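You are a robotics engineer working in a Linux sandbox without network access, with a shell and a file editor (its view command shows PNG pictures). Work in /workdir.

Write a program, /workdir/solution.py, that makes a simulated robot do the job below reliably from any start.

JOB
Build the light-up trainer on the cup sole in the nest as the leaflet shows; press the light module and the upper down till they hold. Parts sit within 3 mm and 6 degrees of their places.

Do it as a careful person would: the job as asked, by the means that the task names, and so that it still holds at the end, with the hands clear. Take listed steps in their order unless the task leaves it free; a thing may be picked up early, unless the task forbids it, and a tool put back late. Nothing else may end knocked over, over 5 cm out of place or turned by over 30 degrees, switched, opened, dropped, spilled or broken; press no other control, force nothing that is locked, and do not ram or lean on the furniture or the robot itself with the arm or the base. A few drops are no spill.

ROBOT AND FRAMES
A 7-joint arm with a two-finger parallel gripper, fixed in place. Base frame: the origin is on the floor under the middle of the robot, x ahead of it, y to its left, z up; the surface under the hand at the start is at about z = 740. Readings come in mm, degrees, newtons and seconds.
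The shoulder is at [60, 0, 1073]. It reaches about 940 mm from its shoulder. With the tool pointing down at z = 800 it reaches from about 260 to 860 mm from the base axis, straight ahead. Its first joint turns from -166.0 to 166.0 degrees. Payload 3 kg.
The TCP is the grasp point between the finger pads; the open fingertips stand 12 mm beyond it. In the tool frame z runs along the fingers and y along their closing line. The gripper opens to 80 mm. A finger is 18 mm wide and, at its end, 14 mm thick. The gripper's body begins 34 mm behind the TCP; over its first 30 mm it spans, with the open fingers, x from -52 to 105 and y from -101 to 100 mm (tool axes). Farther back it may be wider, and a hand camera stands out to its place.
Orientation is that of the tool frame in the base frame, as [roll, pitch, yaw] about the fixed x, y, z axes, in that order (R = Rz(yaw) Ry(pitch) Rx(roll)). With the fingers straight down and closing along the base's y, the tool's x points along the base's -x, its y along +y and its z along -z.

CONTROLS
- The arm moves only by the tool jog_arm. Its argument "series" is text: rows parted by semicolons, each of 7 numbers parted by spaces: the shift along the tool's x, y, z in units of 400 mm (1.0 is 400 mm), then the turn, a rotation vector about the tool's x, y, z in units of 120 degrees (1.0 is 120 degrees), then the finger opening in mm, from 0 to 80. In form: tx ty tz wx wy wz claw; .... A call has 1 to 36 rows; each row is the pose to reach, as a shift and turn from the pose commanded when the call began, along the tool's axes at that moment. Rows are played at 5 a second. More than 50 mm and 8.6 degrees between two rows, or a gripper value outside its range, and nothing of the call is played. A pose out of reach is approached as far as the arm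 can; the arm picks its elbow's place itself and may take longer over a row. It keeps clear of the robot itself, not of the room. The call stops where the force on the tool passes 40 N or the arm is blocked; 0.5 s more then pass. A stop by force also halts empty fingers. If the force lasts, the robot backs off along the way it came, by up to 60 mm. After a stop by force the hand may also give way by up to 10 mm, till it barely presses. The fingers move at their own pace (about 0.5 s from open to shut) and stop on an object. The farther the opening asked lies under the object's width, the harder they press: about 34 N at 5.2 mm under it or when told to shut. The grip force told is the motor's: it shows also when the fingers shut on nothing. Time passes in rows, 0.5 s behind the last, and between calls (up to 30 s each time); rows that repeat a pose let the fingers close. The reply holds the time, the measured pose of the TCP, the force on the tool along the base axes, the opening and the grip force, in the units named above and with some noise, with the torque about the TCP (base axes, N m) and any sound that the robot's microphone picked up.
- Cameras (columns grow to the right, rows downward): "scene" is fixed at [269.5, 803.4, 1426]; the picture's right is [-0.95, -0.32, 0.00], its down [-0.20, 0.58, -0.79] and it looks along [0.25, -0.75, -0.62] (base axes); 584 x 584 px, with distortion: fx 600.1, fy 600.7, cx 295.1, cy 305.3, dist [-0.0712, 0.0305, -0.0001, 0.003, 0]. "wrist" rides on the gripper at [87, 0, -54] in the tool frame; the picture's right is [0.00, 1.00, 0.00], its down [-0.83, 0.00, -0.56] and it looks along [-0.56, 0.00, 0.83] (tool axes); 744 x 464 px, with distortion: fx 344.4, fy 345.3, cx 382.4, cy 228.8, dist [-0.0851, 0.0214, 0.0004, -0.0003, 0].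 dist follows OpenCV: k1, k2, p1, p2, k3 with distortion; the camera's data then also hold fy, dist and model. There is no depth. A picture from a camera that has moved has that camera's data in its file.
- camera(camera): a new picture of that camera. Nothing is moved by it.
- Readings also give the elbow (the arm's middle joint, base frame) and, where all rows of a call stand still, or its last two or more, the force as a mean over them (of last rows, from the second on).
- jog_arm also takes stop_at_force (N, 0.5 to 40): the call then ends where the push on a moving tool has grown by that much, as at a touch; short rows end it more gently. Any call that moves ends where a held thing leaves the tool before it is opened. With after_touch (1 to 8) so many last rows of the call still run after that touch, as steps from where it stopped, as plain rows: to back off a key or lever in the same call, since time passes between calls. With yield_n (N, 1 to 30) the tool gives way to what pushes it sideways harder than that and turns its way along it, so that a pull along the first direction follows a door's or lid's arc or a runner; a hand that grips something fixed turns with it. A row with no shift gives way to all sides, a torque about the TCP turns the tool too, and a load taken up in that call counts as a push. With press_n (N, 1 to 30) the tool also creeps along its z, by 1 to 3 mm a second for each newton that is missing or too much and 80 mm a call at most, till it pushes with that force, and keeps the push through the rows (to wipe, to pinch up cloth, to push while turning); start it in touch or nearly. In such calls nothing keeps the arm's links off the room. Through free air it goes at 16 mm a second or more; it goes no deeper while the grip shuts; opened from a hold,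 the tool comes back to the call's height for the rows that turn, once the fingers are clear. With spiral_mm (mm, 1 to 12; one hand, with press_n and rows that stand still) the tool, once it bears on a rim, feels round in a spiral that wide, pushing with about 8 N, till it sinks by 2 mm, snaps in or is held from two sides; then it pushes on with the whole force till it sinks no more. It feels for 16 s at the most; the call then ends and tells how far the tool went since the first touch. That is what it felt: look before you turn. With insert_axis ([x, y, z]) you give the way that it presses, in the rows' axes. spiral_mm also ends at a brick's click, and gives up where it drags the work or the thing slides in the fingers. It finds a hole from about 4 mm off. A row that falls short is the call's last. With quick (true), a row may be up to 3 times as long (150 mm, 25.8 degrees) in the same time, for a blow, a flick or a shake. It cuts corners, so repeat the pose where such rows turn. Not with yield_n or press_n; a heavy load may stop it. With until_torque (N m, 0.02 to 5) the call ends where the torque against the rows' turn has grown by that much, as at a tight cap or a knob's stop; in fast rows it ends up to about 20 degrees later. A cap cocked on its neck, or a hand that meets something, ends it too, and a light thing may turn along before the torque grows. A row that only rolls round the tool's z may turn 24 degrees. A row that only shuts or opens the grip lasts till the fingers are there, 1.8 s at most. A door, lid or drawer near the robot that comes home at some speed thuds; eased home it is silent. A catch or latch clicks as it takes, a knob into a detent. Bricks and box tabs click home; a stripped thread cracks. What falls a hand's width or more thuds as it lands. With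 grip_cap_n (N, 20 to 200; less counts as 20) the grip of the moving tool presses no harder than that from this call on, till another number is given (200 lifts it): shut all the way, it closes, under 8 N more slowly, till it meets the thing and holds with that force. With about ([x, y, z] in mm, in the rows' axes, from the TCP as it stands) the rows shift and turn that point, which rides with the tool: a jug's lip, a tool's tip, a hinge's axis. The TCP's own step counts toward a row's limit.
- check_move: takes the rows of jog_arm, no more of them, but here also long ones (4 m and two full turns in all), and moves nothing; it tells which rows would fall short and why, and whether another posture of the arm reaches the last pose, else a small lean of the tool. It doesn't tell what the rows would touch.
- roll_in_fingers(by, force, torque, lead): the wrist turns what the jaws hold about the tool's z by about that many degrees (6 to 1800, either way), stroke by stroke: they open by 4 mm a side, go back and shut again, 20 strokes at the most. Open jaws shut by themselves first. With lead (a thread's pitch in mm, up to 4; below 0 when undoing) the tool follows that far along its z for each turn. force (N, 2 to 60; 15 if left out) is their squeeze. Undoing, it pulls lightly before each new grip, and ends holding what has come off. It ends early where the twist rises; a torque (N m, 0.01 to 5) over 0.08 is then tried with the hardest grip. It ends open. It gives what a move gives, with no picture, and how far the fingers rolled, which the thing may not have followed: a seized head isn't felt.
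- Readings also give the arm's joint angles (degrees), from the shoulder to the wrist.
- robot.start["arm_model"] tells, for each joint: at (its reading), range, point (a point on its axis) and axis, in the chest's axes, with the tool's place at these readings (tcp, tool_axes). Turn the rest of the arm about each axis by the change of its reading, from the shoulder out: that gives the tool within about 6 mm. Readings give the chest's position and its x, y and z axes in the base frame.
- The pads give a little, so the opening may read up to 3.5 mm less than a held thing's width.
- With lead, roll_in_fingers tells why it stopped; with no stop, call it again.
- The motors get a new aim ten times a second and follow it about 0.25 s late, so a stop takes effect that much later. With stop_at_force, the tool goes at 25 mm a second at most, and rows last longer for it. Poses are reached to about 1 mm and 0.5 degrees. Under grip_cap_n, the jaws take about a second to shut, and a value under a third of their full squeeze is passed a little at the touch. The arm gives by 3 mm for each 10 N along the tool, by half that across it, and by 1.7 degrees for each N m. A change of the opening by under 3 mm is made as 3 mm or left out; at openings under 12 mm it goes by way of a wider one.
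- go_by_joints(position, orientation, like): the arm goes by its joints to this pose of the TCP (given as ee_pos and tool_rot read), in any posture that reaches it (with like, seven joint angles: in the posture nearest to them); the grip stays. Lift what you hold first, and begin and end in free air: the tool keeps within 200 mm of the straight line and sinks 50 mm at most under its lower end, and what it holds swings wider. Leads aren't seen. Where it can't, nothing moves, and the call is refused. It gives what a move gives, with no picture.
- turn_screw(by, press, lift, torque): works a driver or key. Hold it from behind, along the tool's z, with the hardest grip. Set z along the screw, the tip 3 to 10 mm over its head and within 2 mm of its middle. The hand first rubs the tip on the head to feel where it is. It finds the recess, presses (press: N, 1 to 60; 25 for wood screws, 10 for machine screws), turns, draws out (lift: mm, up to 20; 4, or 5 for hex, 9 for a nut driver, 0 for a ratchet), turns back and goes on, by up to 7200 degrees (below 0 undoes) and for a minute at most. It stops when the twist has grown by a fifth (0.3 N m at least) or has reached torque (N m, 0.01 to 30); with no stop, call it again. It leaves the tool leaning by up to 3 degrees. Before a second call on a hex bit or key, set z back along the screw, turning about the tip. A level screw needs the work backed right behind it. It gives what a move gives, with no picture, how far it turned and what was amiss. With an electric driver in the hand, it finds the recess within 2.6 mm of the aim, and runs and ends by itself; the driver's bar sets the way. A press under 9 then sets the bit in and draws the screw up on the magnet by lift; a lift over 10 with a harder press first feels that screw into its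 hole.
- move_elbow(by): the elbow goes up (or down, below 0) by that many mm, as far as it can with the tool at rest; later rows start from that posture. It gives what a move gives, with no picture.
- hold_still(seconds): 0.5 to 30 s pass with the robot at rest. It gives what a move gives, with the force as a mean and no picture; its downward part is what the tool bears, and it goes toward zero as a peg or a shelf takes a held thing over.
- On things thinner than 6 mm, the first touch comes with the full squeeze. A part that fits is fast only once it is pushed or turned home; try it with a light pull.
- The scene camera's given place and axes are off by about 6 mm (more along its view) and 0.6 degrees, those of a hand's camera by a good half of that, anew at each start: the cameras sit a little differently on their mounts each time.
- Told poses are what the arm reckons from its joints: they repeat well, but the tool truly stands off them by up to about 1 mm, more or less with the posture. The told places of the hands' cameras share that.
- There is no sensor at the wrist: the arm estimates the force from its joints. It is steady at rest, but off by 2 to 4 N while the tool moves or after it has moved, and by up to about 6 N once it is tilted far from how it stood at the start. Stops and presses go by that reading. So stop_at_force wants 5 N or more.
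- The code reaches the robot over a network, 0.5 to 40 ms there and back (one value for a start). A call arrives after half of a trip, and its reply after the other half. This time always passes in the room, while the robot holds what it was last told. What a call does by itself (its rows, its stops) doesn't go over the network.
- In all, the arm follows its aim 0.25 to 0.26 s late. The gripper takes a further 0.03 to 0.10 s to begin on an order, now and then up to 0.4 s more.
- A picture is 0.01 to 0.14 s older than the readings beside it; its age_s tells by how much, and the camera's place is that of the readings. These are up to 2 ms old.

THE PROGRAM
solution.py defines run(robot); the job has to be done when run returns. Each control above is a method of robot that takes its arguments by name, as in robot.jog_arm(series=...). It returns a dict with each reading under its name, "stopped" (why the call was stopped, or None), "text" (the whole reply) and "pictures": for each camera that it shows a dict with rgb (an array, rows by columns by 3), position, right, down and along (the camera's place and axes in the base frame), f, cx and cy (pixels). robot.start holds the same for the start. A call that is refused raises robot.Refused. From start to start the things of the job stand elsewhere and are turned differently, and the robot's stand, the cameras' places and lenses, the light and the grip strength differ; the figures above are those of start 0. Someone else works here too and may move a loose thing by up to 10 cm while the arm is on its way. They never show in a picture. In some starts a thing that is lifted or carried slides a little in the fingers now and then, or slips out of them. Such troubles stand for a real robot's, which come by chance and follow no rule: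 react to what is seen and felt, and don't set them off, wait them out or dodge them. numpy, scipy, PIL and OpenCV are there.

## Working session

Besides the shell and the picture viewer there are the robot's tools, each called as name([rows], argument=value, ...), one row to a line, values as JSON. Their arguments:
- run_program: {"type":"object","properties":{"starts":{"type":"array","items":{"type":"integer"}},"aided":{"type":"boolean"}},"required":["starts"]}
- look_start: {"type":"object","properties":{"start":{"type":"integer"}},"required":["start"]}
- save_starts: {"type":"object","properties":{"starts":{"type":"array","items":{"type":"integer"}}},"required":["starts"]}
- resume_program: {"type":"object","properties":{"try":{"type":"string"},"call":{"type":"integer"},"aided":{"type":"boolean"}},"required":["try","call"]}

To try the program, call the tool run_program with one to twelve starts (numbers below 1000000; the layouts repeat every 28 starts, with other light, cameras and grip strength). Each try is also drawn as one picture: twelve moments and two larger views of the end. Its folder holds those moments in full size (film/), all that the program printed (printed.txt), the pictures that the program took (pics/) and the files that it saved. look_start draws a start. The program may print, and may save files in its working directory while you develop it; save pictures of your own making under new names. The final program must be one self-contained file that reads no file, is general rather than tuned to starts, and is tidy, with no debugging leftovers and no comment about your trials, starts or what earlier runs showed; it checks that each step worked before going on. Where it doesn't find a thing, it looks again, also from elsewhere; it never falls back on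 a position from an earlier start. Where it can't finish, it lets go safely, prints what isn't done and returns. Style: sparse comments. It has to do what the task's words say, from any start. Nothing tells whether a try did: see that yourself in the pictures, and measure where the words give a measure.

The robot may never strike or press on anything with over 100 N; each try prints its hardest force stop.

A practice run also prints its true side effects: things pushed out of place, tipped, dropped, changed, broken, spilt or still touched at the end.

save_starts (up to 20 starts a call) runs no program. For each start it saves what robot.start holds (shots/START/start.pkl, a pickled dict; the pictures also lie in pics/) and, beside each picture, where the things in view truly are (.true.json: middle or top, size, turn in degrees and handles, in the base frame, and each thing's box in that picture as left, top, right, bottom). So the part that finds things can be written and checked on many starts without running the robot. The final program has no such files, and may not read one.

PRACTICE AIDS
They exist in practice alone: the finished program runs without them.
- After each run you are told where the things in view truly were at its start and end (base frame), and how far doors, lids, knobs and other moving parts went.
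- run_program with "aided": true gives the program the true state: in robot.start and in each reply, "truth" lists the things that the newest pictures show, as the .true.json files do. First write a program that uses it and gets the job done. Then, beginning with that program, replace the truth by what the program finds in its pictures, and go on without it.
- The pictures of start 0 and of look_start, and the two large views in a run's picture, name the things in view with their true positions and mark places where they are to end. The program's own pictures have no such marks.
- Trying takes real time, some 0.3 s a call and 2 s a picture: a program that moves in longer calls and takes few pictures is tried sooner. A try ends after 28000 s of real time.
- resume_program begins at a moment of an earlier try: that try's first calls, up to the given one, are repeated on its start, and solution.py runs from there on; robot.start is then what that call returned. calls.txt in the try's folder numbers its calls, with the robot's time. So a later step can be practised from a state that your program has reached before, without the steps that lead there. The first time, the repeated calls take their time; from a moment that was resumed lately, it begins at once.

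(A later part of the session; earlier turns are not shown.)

View /workdir/dev/a.png

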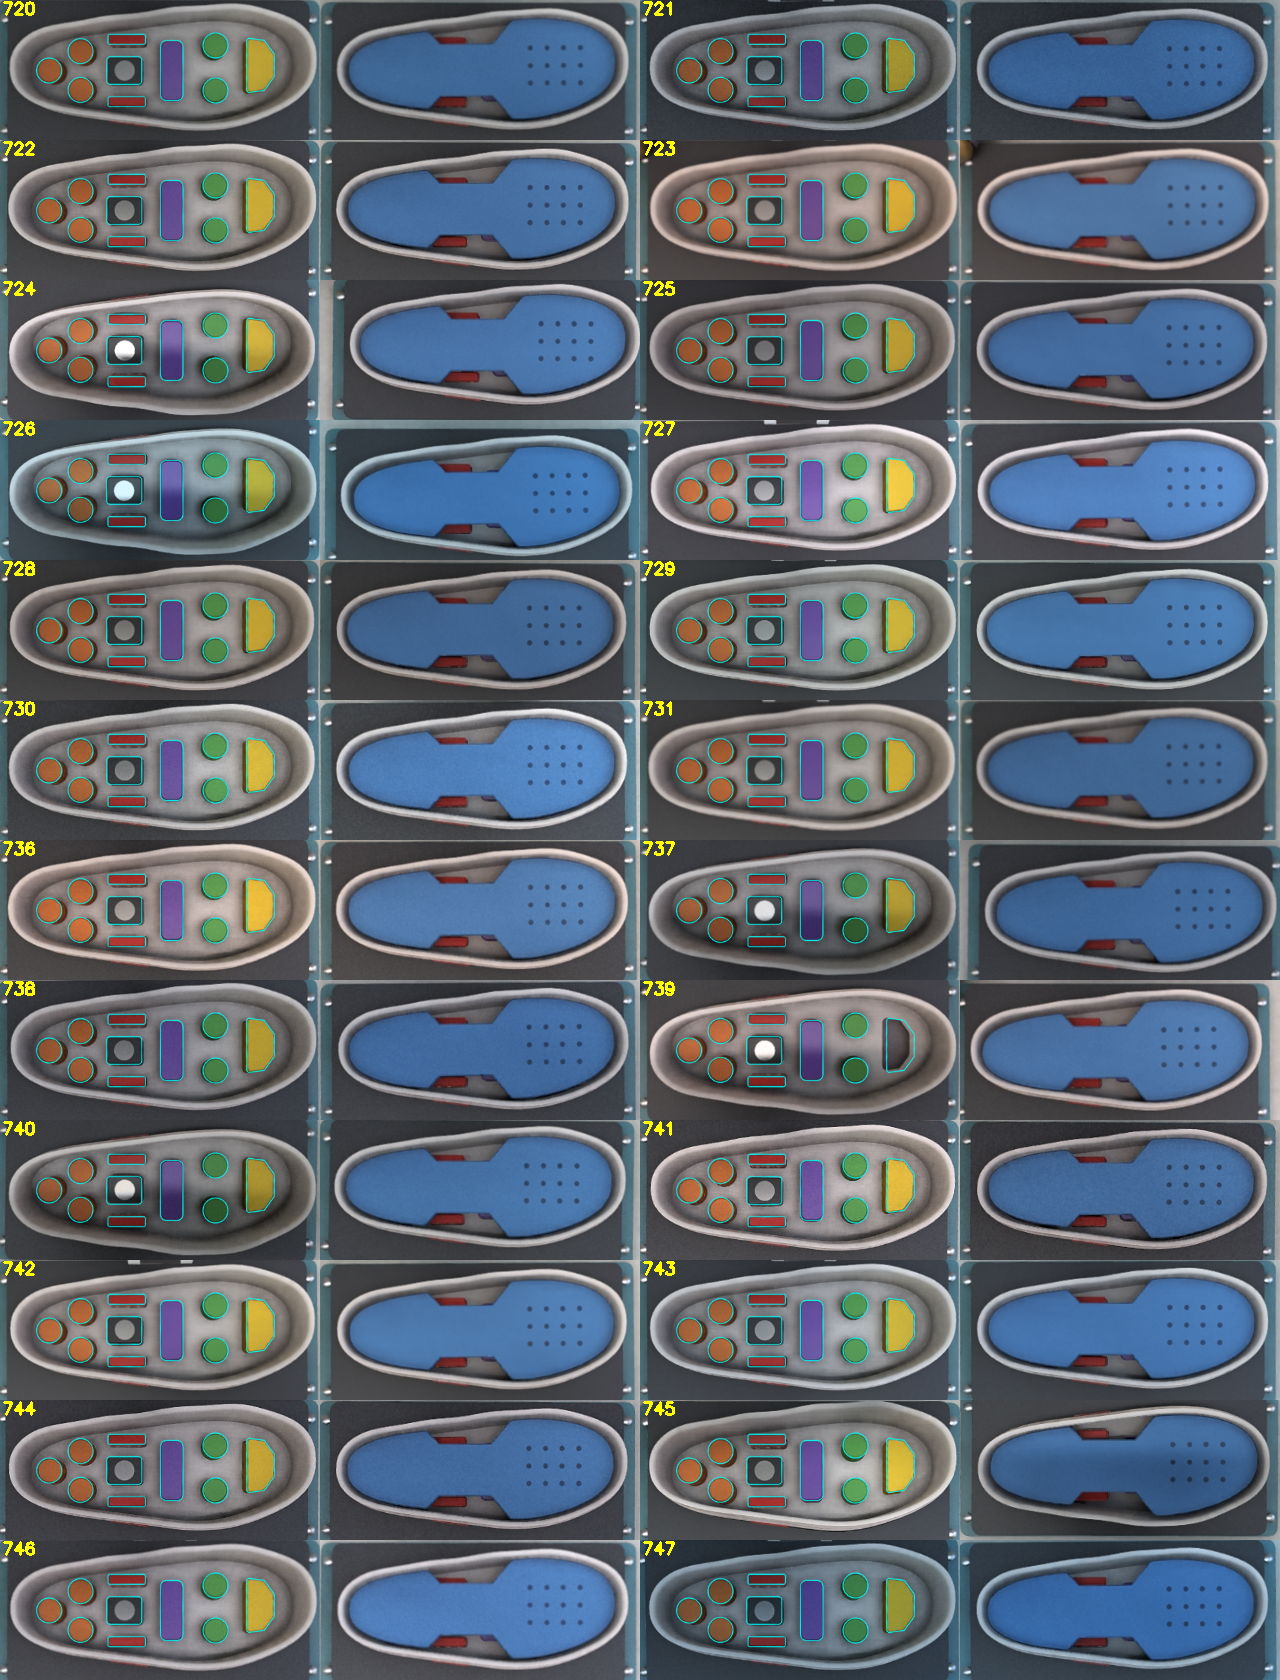

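```bash
cd /workdir; md5sum solution.py; ls runs/068_start739/ runs/068_start739/pics; cat runs/068_start739/printed.txt | head -60; cat dev/verify2.py
```

```text
3d3fe1fc16ffafa4fd53014cb98a0ae2  solution.py
runs/068_start739/:
calls.txt
film
film.png
pics
printed.txt
solution.py

runs/068_start739/pics:
000_scene.json
000_scene.png
000_wrist.json
000_wrist.png
002_wrist.json
002_wrist.png
005_wrist.json
005_wrist.png
007_wrist.json
007_wrist.png
010_wrist.json
010_wrist.png
013_wrist.json
013_wrist.png
017_wrist.json
017_wrist.png
020_wrist.json
020_wrist.png
022_wrist.json
022_wrist.png
025_wrist.json
025_wrist.png
028_wrist.json
028_wrist.png
031_wrist.json
031_wrist.png
033_wrist.json
033_wrist.png
036_wrist.json
036_wrist.png
039_wrist.json
039_wrist.png
042_wrist.json
042_wrist.png
044_wrist.json
044_wrist.png
047_wrist.json
047_wrist.png
056_wrist.json
056_wrist.png
061_wrist.json
061_wrist.png
084_wrist.json
084_wrist.png
086_wrist.json
086_wrist.png
088_wrist.json
088_wrist.png
095_wrist.json
095_wrist.png
099_wrist.json
099_wrist.png
120_wrist.json
120_wrist.png
123_wrist.json
123_wrist.png
125_wrist.json
125_wrist.png
133_wrist.json
133_wrist.png
136_wrist.json
136_wrist.png
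156_wrist.json
156_wrist.png
158_wrist.json
158_wrist.png
162_wrist.json
162_wrist.png
173_wrist.json
173_wrist.png
185_wrist.json
185_wrist.png
187_wrist.json
187_wrist.png
196_wrist.json
196_wrist.png
199_wrist.json
199_wrist.png
219_wrist.json
219_wrist.png
222_wrist.json
222_wrist.png
225_wrist.json
225_wrist.png
237_wrist.json
237_wrist.png
240_wrist.json
240_wrist.png
259_wrist.json
259_wrist.png
262_wrist.json
262_wrist.png
264_wrist.json
264_wrist.png
270_wrist.json
270_wrist.png
274_wrist.json
274_wrist.png
299_wrist.json
299_wrist.png
302_wrist.json
302_wrist.png
304_wrist.json
304_wrist.png
312_wrist.json
312_wrist.png
315_wrist.json
315_wrist.png
334_wrist.json
334_wrist.png
337_wrist.json
337_wrist.png
339_wrist.json
339_wrist.png
350_wrist.json
350_wrist.png
353_wrist.json
353_wrist.png
370_wrist.json
370_wrist.png
372_wrist.json
372_wrist.png
375_wrist.json
375_wrist.png
377_wrist.json
377_wrist.png
379_wrist.json
379_wrist.png
381_wrist.json
381_wrist.png
383_wrist.json
383_wrist.png
394_wrist.json
394_wrist.png
399_wrist.json
399_wrist.png
420_wrist.json
420_wrist.png
422_wrist.json
422_wrist.png
424_wrist.json
424_wrist.png
432_wrist.json
432_wrist.png
437_wrist.json
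437_wrist.png
455_wrist.json
455_wrist.png
457_wrist.json
457_wrist.png
460_wrist.json
460_wrist.png
466_wrist.json
466_wrist.png
470_wrist.json
470_wrist.png
491_wrist.json
491_wrist.png
493_wrist.json
493_wrist.png
496_wrist.json
496_wrist.png
499_wrist.json
499_wrist.png
506_wrist.json
506_wrist.png
517_wrist.json
517_wrist.png
519_wrist.json
519_wrist.png
527_wrist.json
527_wrist.png
530_wrist.json
530_wrist.png
551_wrist.json
551_wrist.png
Trouble: the forefoot pod is not where it was seen
The trainer is built.
"""verify.py RUN : for each start the picture with all ten small parts, with each part's measured offset, and the midsole"""
exec(open('/workdir/dev/load.py').read())
import os,re
def soleof(s):
    for k in range(s%28,1000,28):
        if os.path.exists(f'/workdir/shots/{k}'):
            for t in truth(k):
                if t['name']=='cup sole': return flat(*t['centre'][:2],761.6,t['yaw'])
    for d in sorted(glob.glob('/workdir/runs/*_start*')):
        if int(d.split('start')[1])%28==s%28 and os.path.exists(d+'/log.txt'):
            l=[l for l in open(d+'/log.txt') if 'calibrated' in l]
            if l:
                x=list(map(float,re.findall(r'-?\d+\.\d+',l[0]))); return flat(*x[6:9],x[11])
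def view(f):
    p=json.load(open(f)); p['rgb']=cv2.imread(f[:-5]+'.png')[...,::-1].copy(); return View({'pictures':{'wrist':p},'width':0})
rows=[]
for d in [d for a in sys.argv[1:] for d in sorted(glob.glob('/workdir/runs/%s*'%a))]:
    s=int(d.split('start')[1]); S=soleof(s); best=(-1,); bm=(-1,)
    for f in sorted(glob.glob(d+'/pics/*_wrist.json'))[-45:]:
        p=json.load(open(f))
        if np.linalg.norm(vec(*p['position'])-S.p)>260: continue
        v=view(f)
        sc=sum(np.prod(filled(v,q.kind,S@q.seat)) for q in POCKETS)
        if sc>best[0]: best=(sc,v,f)
        sc=np.prod(filled(v,MIDSOLE,S@MIDSOLE_SEAT))
        if sc>bm[0]: bm=(sc,v,f)
    v=best[1]
    P=[fit([v],q.kind,S@q.seat,ON_LEVEL[:3 if q.kind.period else 2],(9,6,4,2))[0] for q in POCKETS]
    A=np.array([S.inv(p.p)[:2] for p in P]); B=np.array([q.seat.p[:2] for q in POCKETS])
    M,_=cv2.estimateAffinePartial2D(np.float32(B),np.float32(A),method=cv2.LMEDS); res=A-(B@M[:,:2].T+M[:,2])
    S0=S; a=np.degrees(np.arctan2(M[1,0],M[0,0])); S1=S@flat(*M[:,2],0,a)
    R=[q for q in POCKETS if q.kind in (HEEL_POD,FORE_POD,ARCH,TOE_PAD)]
    def misfit(x):
        T=S1.moved(np.r_[x[:3],0,0,x[3]]); return np.concatenate([np.sum((v.project((T@q.seat)(p))-uv)*n,1) for q,(p,uv,n,_) in zip(R,E)])
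    x=np.zeros(4)
    for reach in (4,3,2):
        E=[outline_edges(v,q.kind.patches[0],S1.moved(np.r_[x[:3],0,0,x[3]])@q.seat,reach) for q in R]; x=solve(misfit,x,0.6,10)
    S=S1.moved(np.r_[x[:3],0,0,x[3]])
    P=[fit([v],q.kind,S@q.seat,ON_LEVEL[:3 if q.kind.period else 2],(5,3,2))[0] for q in POCKETS]
    res=np.array([S.inv(p.p)[:2] for p in P])-B
    v=copy(v); v.pic=dict(v.pic); im=v.pic['rgb'].copy()
    for q in POCKETS:
        uv=v.project((S@q.seat)(lift(q.kind.outline,HEIGHT))); cv2.polylines(im,[np.int32(uv*16)],True,(0,255,255),1,cv2.LINE_AA,4)
    v.pic['rgb']=im
    print(s,'score %.1f'%best[0],'off',np.linalg.norm(res,axis=1).round(1),'yaw',np.round([wrap((S.inv@p).yaw,180) for p,q in zip(P,POCKETS) if q.kind.period],1),'midsole %.2f'%bm[0])
    ims=[]
    for w,z in((v,8.4),(bm[1],16.4)):
        x,y=np.meshgrid(np.arange(-128,128,0.8),np.arange(56,-56,-0.8))
        uv=np.float32(w.project(S(np.c_[x.ravel(),y.ravel(),np.full(x.size,z)]))).reshape(*x.shape,2)
        ims.append(cv2.remap(w.pic['rgb'],uv,None,cv2.INTER_LINEAR))
    im=np.hstack(ims); cv2.putText(im,str(s),(2,14),0,0.55,(255,255,0),2); rows.append(im)
if len(rows)%2: rows.append(rows[0]*0)
cv2.imwrite('/workdir/dev/a.png',np.vstack([np.hstack(rows[i:i+2]) for i in range(0,len(rows),2)])[...,::-1])
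```

```bash
cd /workdir; cat > dev/chk739.py <<'EOF'
import cv2, numpy as np
d='/workdir/runs/068_start739/pics/'
names=['432','437','455','457','460','466','470','491','493']
ims=[]
for n in names:
    im=cv2.imread(d+n+'_wrist.png'); im=cv2.resize(im,(558,348),interpolation=cv2.INTER_AREA)
    cv2.putText(im,n,(4,22),0,0.8,(0,255,255),2); ims.append(im)
cv2.imwrite('/workdir/dev/b.png',np.vstack([np.hstack(ims[i:i+3]) for i in range(0,9,3)]))
EOF
python dev/chk739.py
```

```text
(no output)
```

View /workdir/dev/b.png

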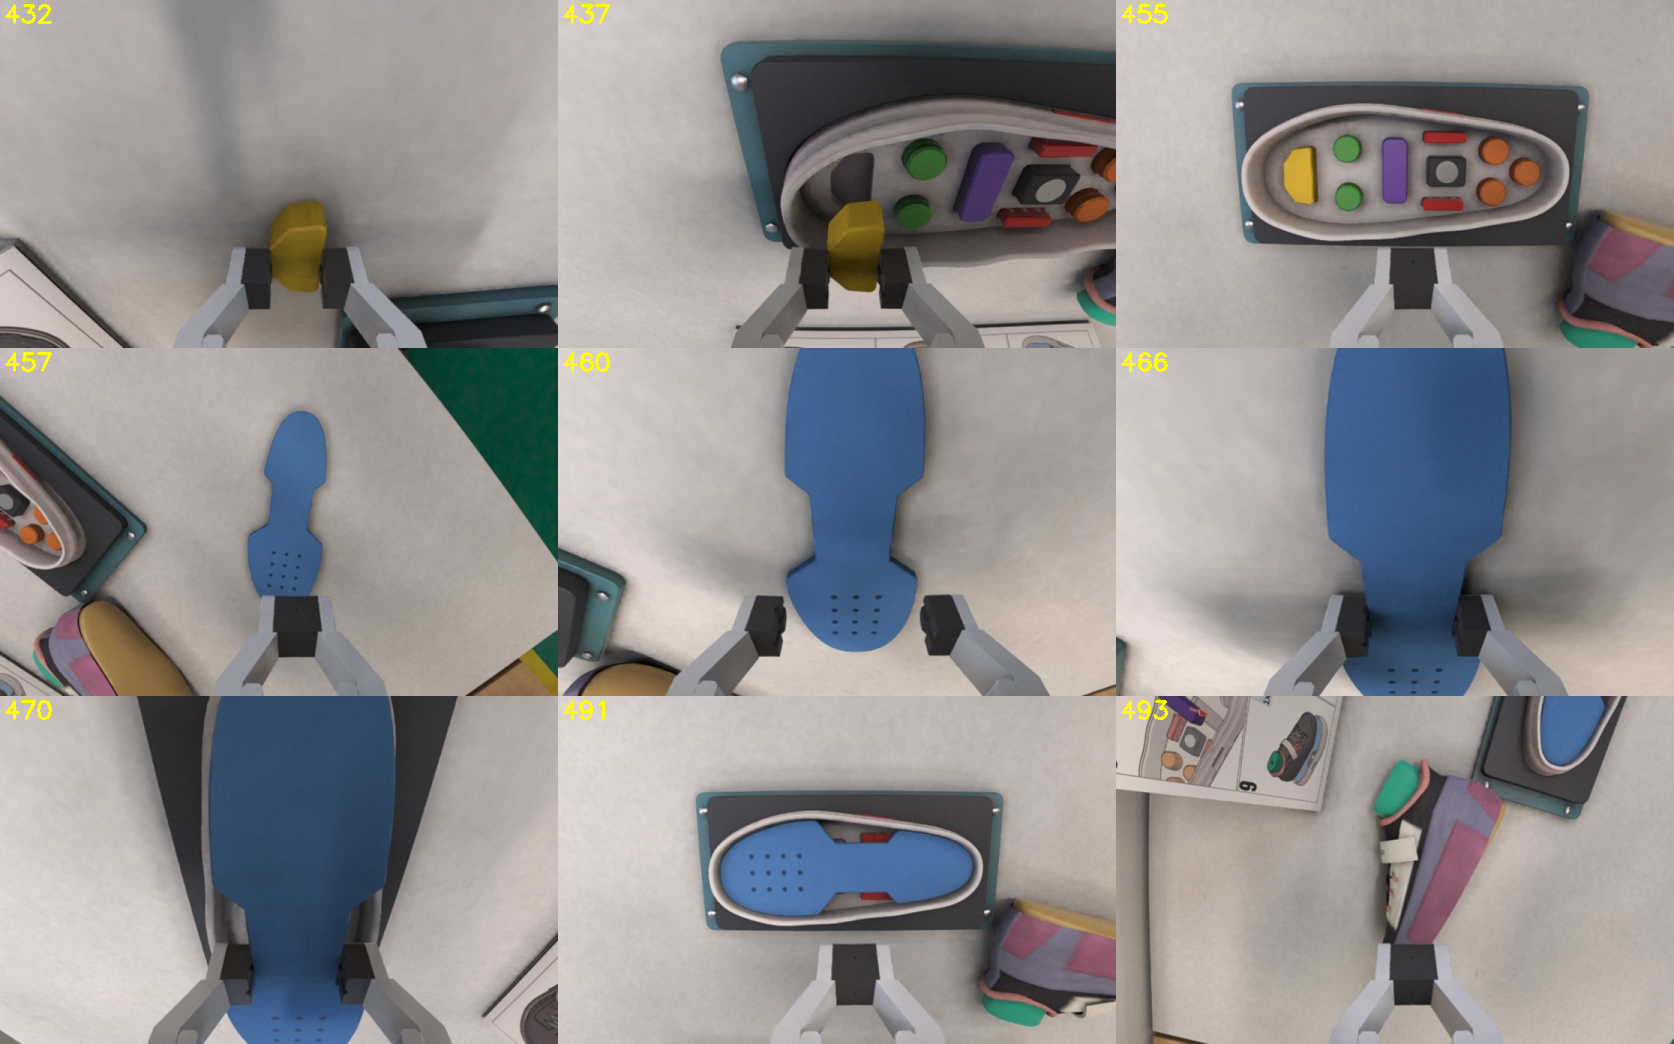

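View /workdir/runs/068_start739/film.png

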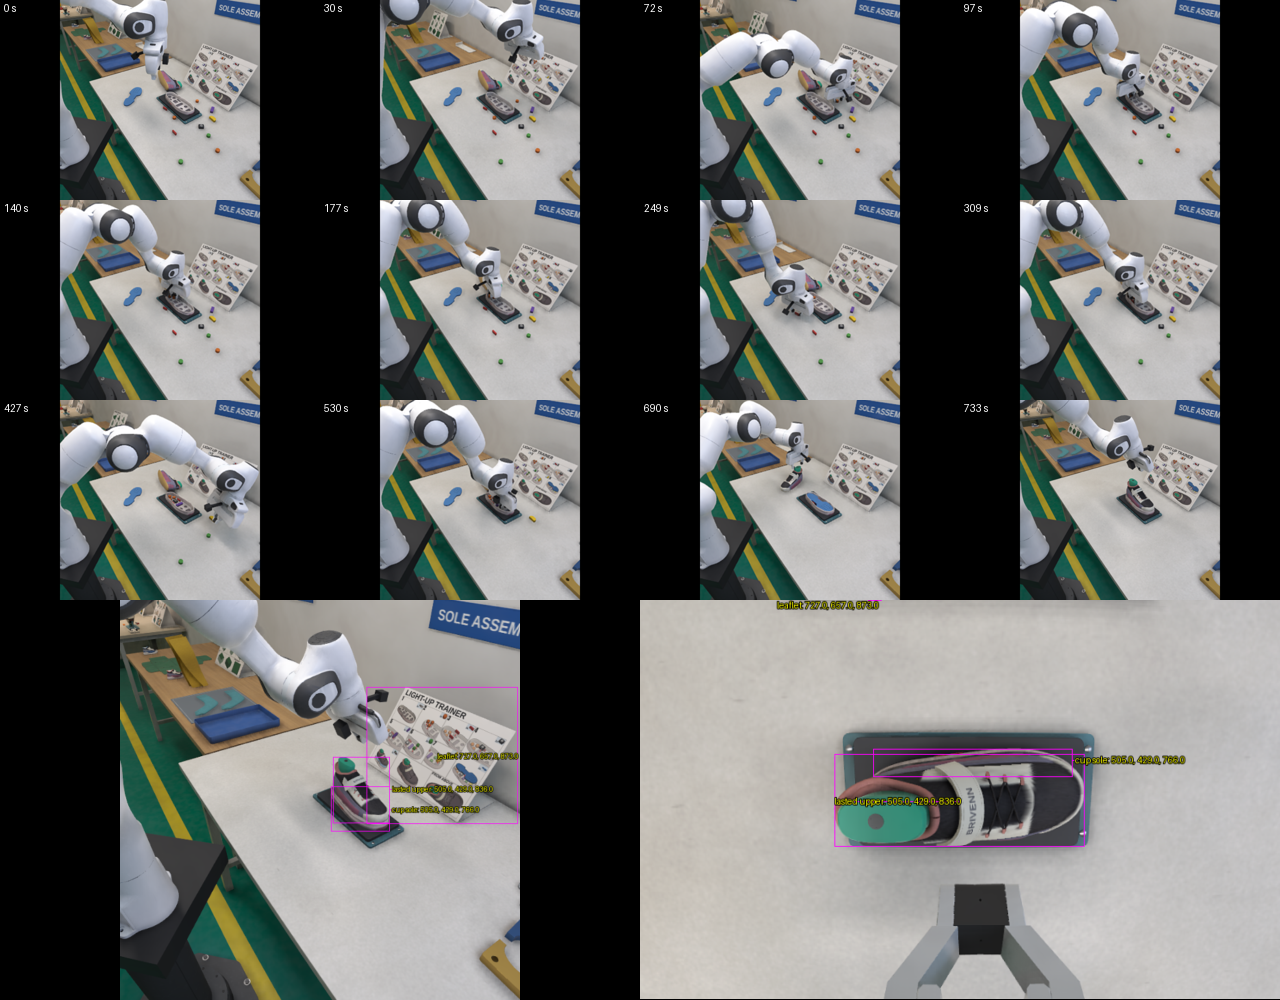

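```bash
cd /workdir; for d in runs/067_* runs/068_*; do echo "$d $(cmp -s $d/solution.py solution.py && echo same) | $(tr '\n' '|' < $d/printed.txt)"; done; echo; cat runs/06[78]_*/printed.txt | sed 's/the [a-z ]* \(slipped\|is not\|has\)/X \1/' | sort | uniq -c | sort -rn; grep -n "open(\|truth\|imwrite\|pickle" solution.py; wc -l solution.py
```

```text
runs/067_start720 same | The trainer is built.|
runs/067_start721 same | The trainer is built.|
runs/067_start722 same | The trainer is built.|
runs/067_start723 same | Trouble: the light bar is not where it was seen|Trouble: the part left the fingers|The trainer is built.|
runs/067_start724 same | Trouble: the part left the fingers|The trainer is built.|
runs/067_start725 same | The trainer is built.|
runs/067_start726 same | Trouble: the part left the fingers|The trainer is built.|
runs/067_start727 same | The trainer is built.|
runs/067_start728 same | Trouble: the part left the fingers|Trouble: the part left the fingers|The trainer is built.|
runs/067_start729 same | Trouble: the part left the fingers|Trouble: the fingers met something beside the heel pod|Trouble: the part left the fingers|The trainer is built.|
runs/067_start730 same | Trouble: the heel pod is not where it was seen|Trouble: something lies in the way of the light bar|The trainer is built.|
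runs/067_start731 same | Trouble: the part left the fingers|The trainer is built.|
runs/068_start736 same | Trouble: the heel pod is not where it was seen|Trouble: the part left the fingers|Trouble: the light bar could not be taken where it lay|Trouble: the arch support could not be taken where it lay|The trainer is built.|
runs/068_start737 same | The trainer is built.|
runs/068_start738 same | Trouble: the forefoot pod is not where it was seen|The trainer is built.|
runs/068_start739 same | Trouble: the forefoot pod is not where it was seen|The trainer is built.|
runs/068_start740 same | The trainer is built.|
runs/068_start741 same | Trouble: something lies in the way of the light bar|The trainer is built.|
runs/068_start742 same | Trouble: the part left the fingers|The trainer is built.|
runs/068_start743 same | Trouble: the heel pod is not where it was seen|The trainer is built.|
runs/068_start744 same | The trainer is built.|
runs/068_start745 same | Trouble: the part left the fingers|Trouble: the fingers missed the light bar|Trouble: the forefoot pod is not where it was seen|Trouble: the part left the fingers|The trainer is built.|
runs/068_start746 same | Trouble: the heel pod is not where it was seen|The trainer is built.|
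runs/068_start747 same | Trouble: the part left the fingers|The trainer is built.|

     24 The trainer is built.
     13 Trouble: the part left the fingers
      8 Trouble: X is not where it was seen
      2 Trouble: something lies in the way of the light bar
      1 Trouble: the light bar could not be taken where it lay
      1 Trouble: the fingers missed the light bar
      1 Trouble: the fingers met something beside the heel pod
      1 Trouble: the arch support could not be taken where it lay
1013:    def open(self, width):
1021:        self.open(width - doubt - 9)
1481:            arm.open(opening)
1523:        arm.open(self.grip.width + 8)
1524:        arm.open(self.grip.width + 16)
1710:        arm.open(0)
1763:            arm.open(self.grip.width + (3.5 if inward else 2))
1786:            arm.open(self.grip.width + 2.5)
1798:            arm.open(78)
1834:                arm.open(self.grip.width + 12)
1846 solution.py
```

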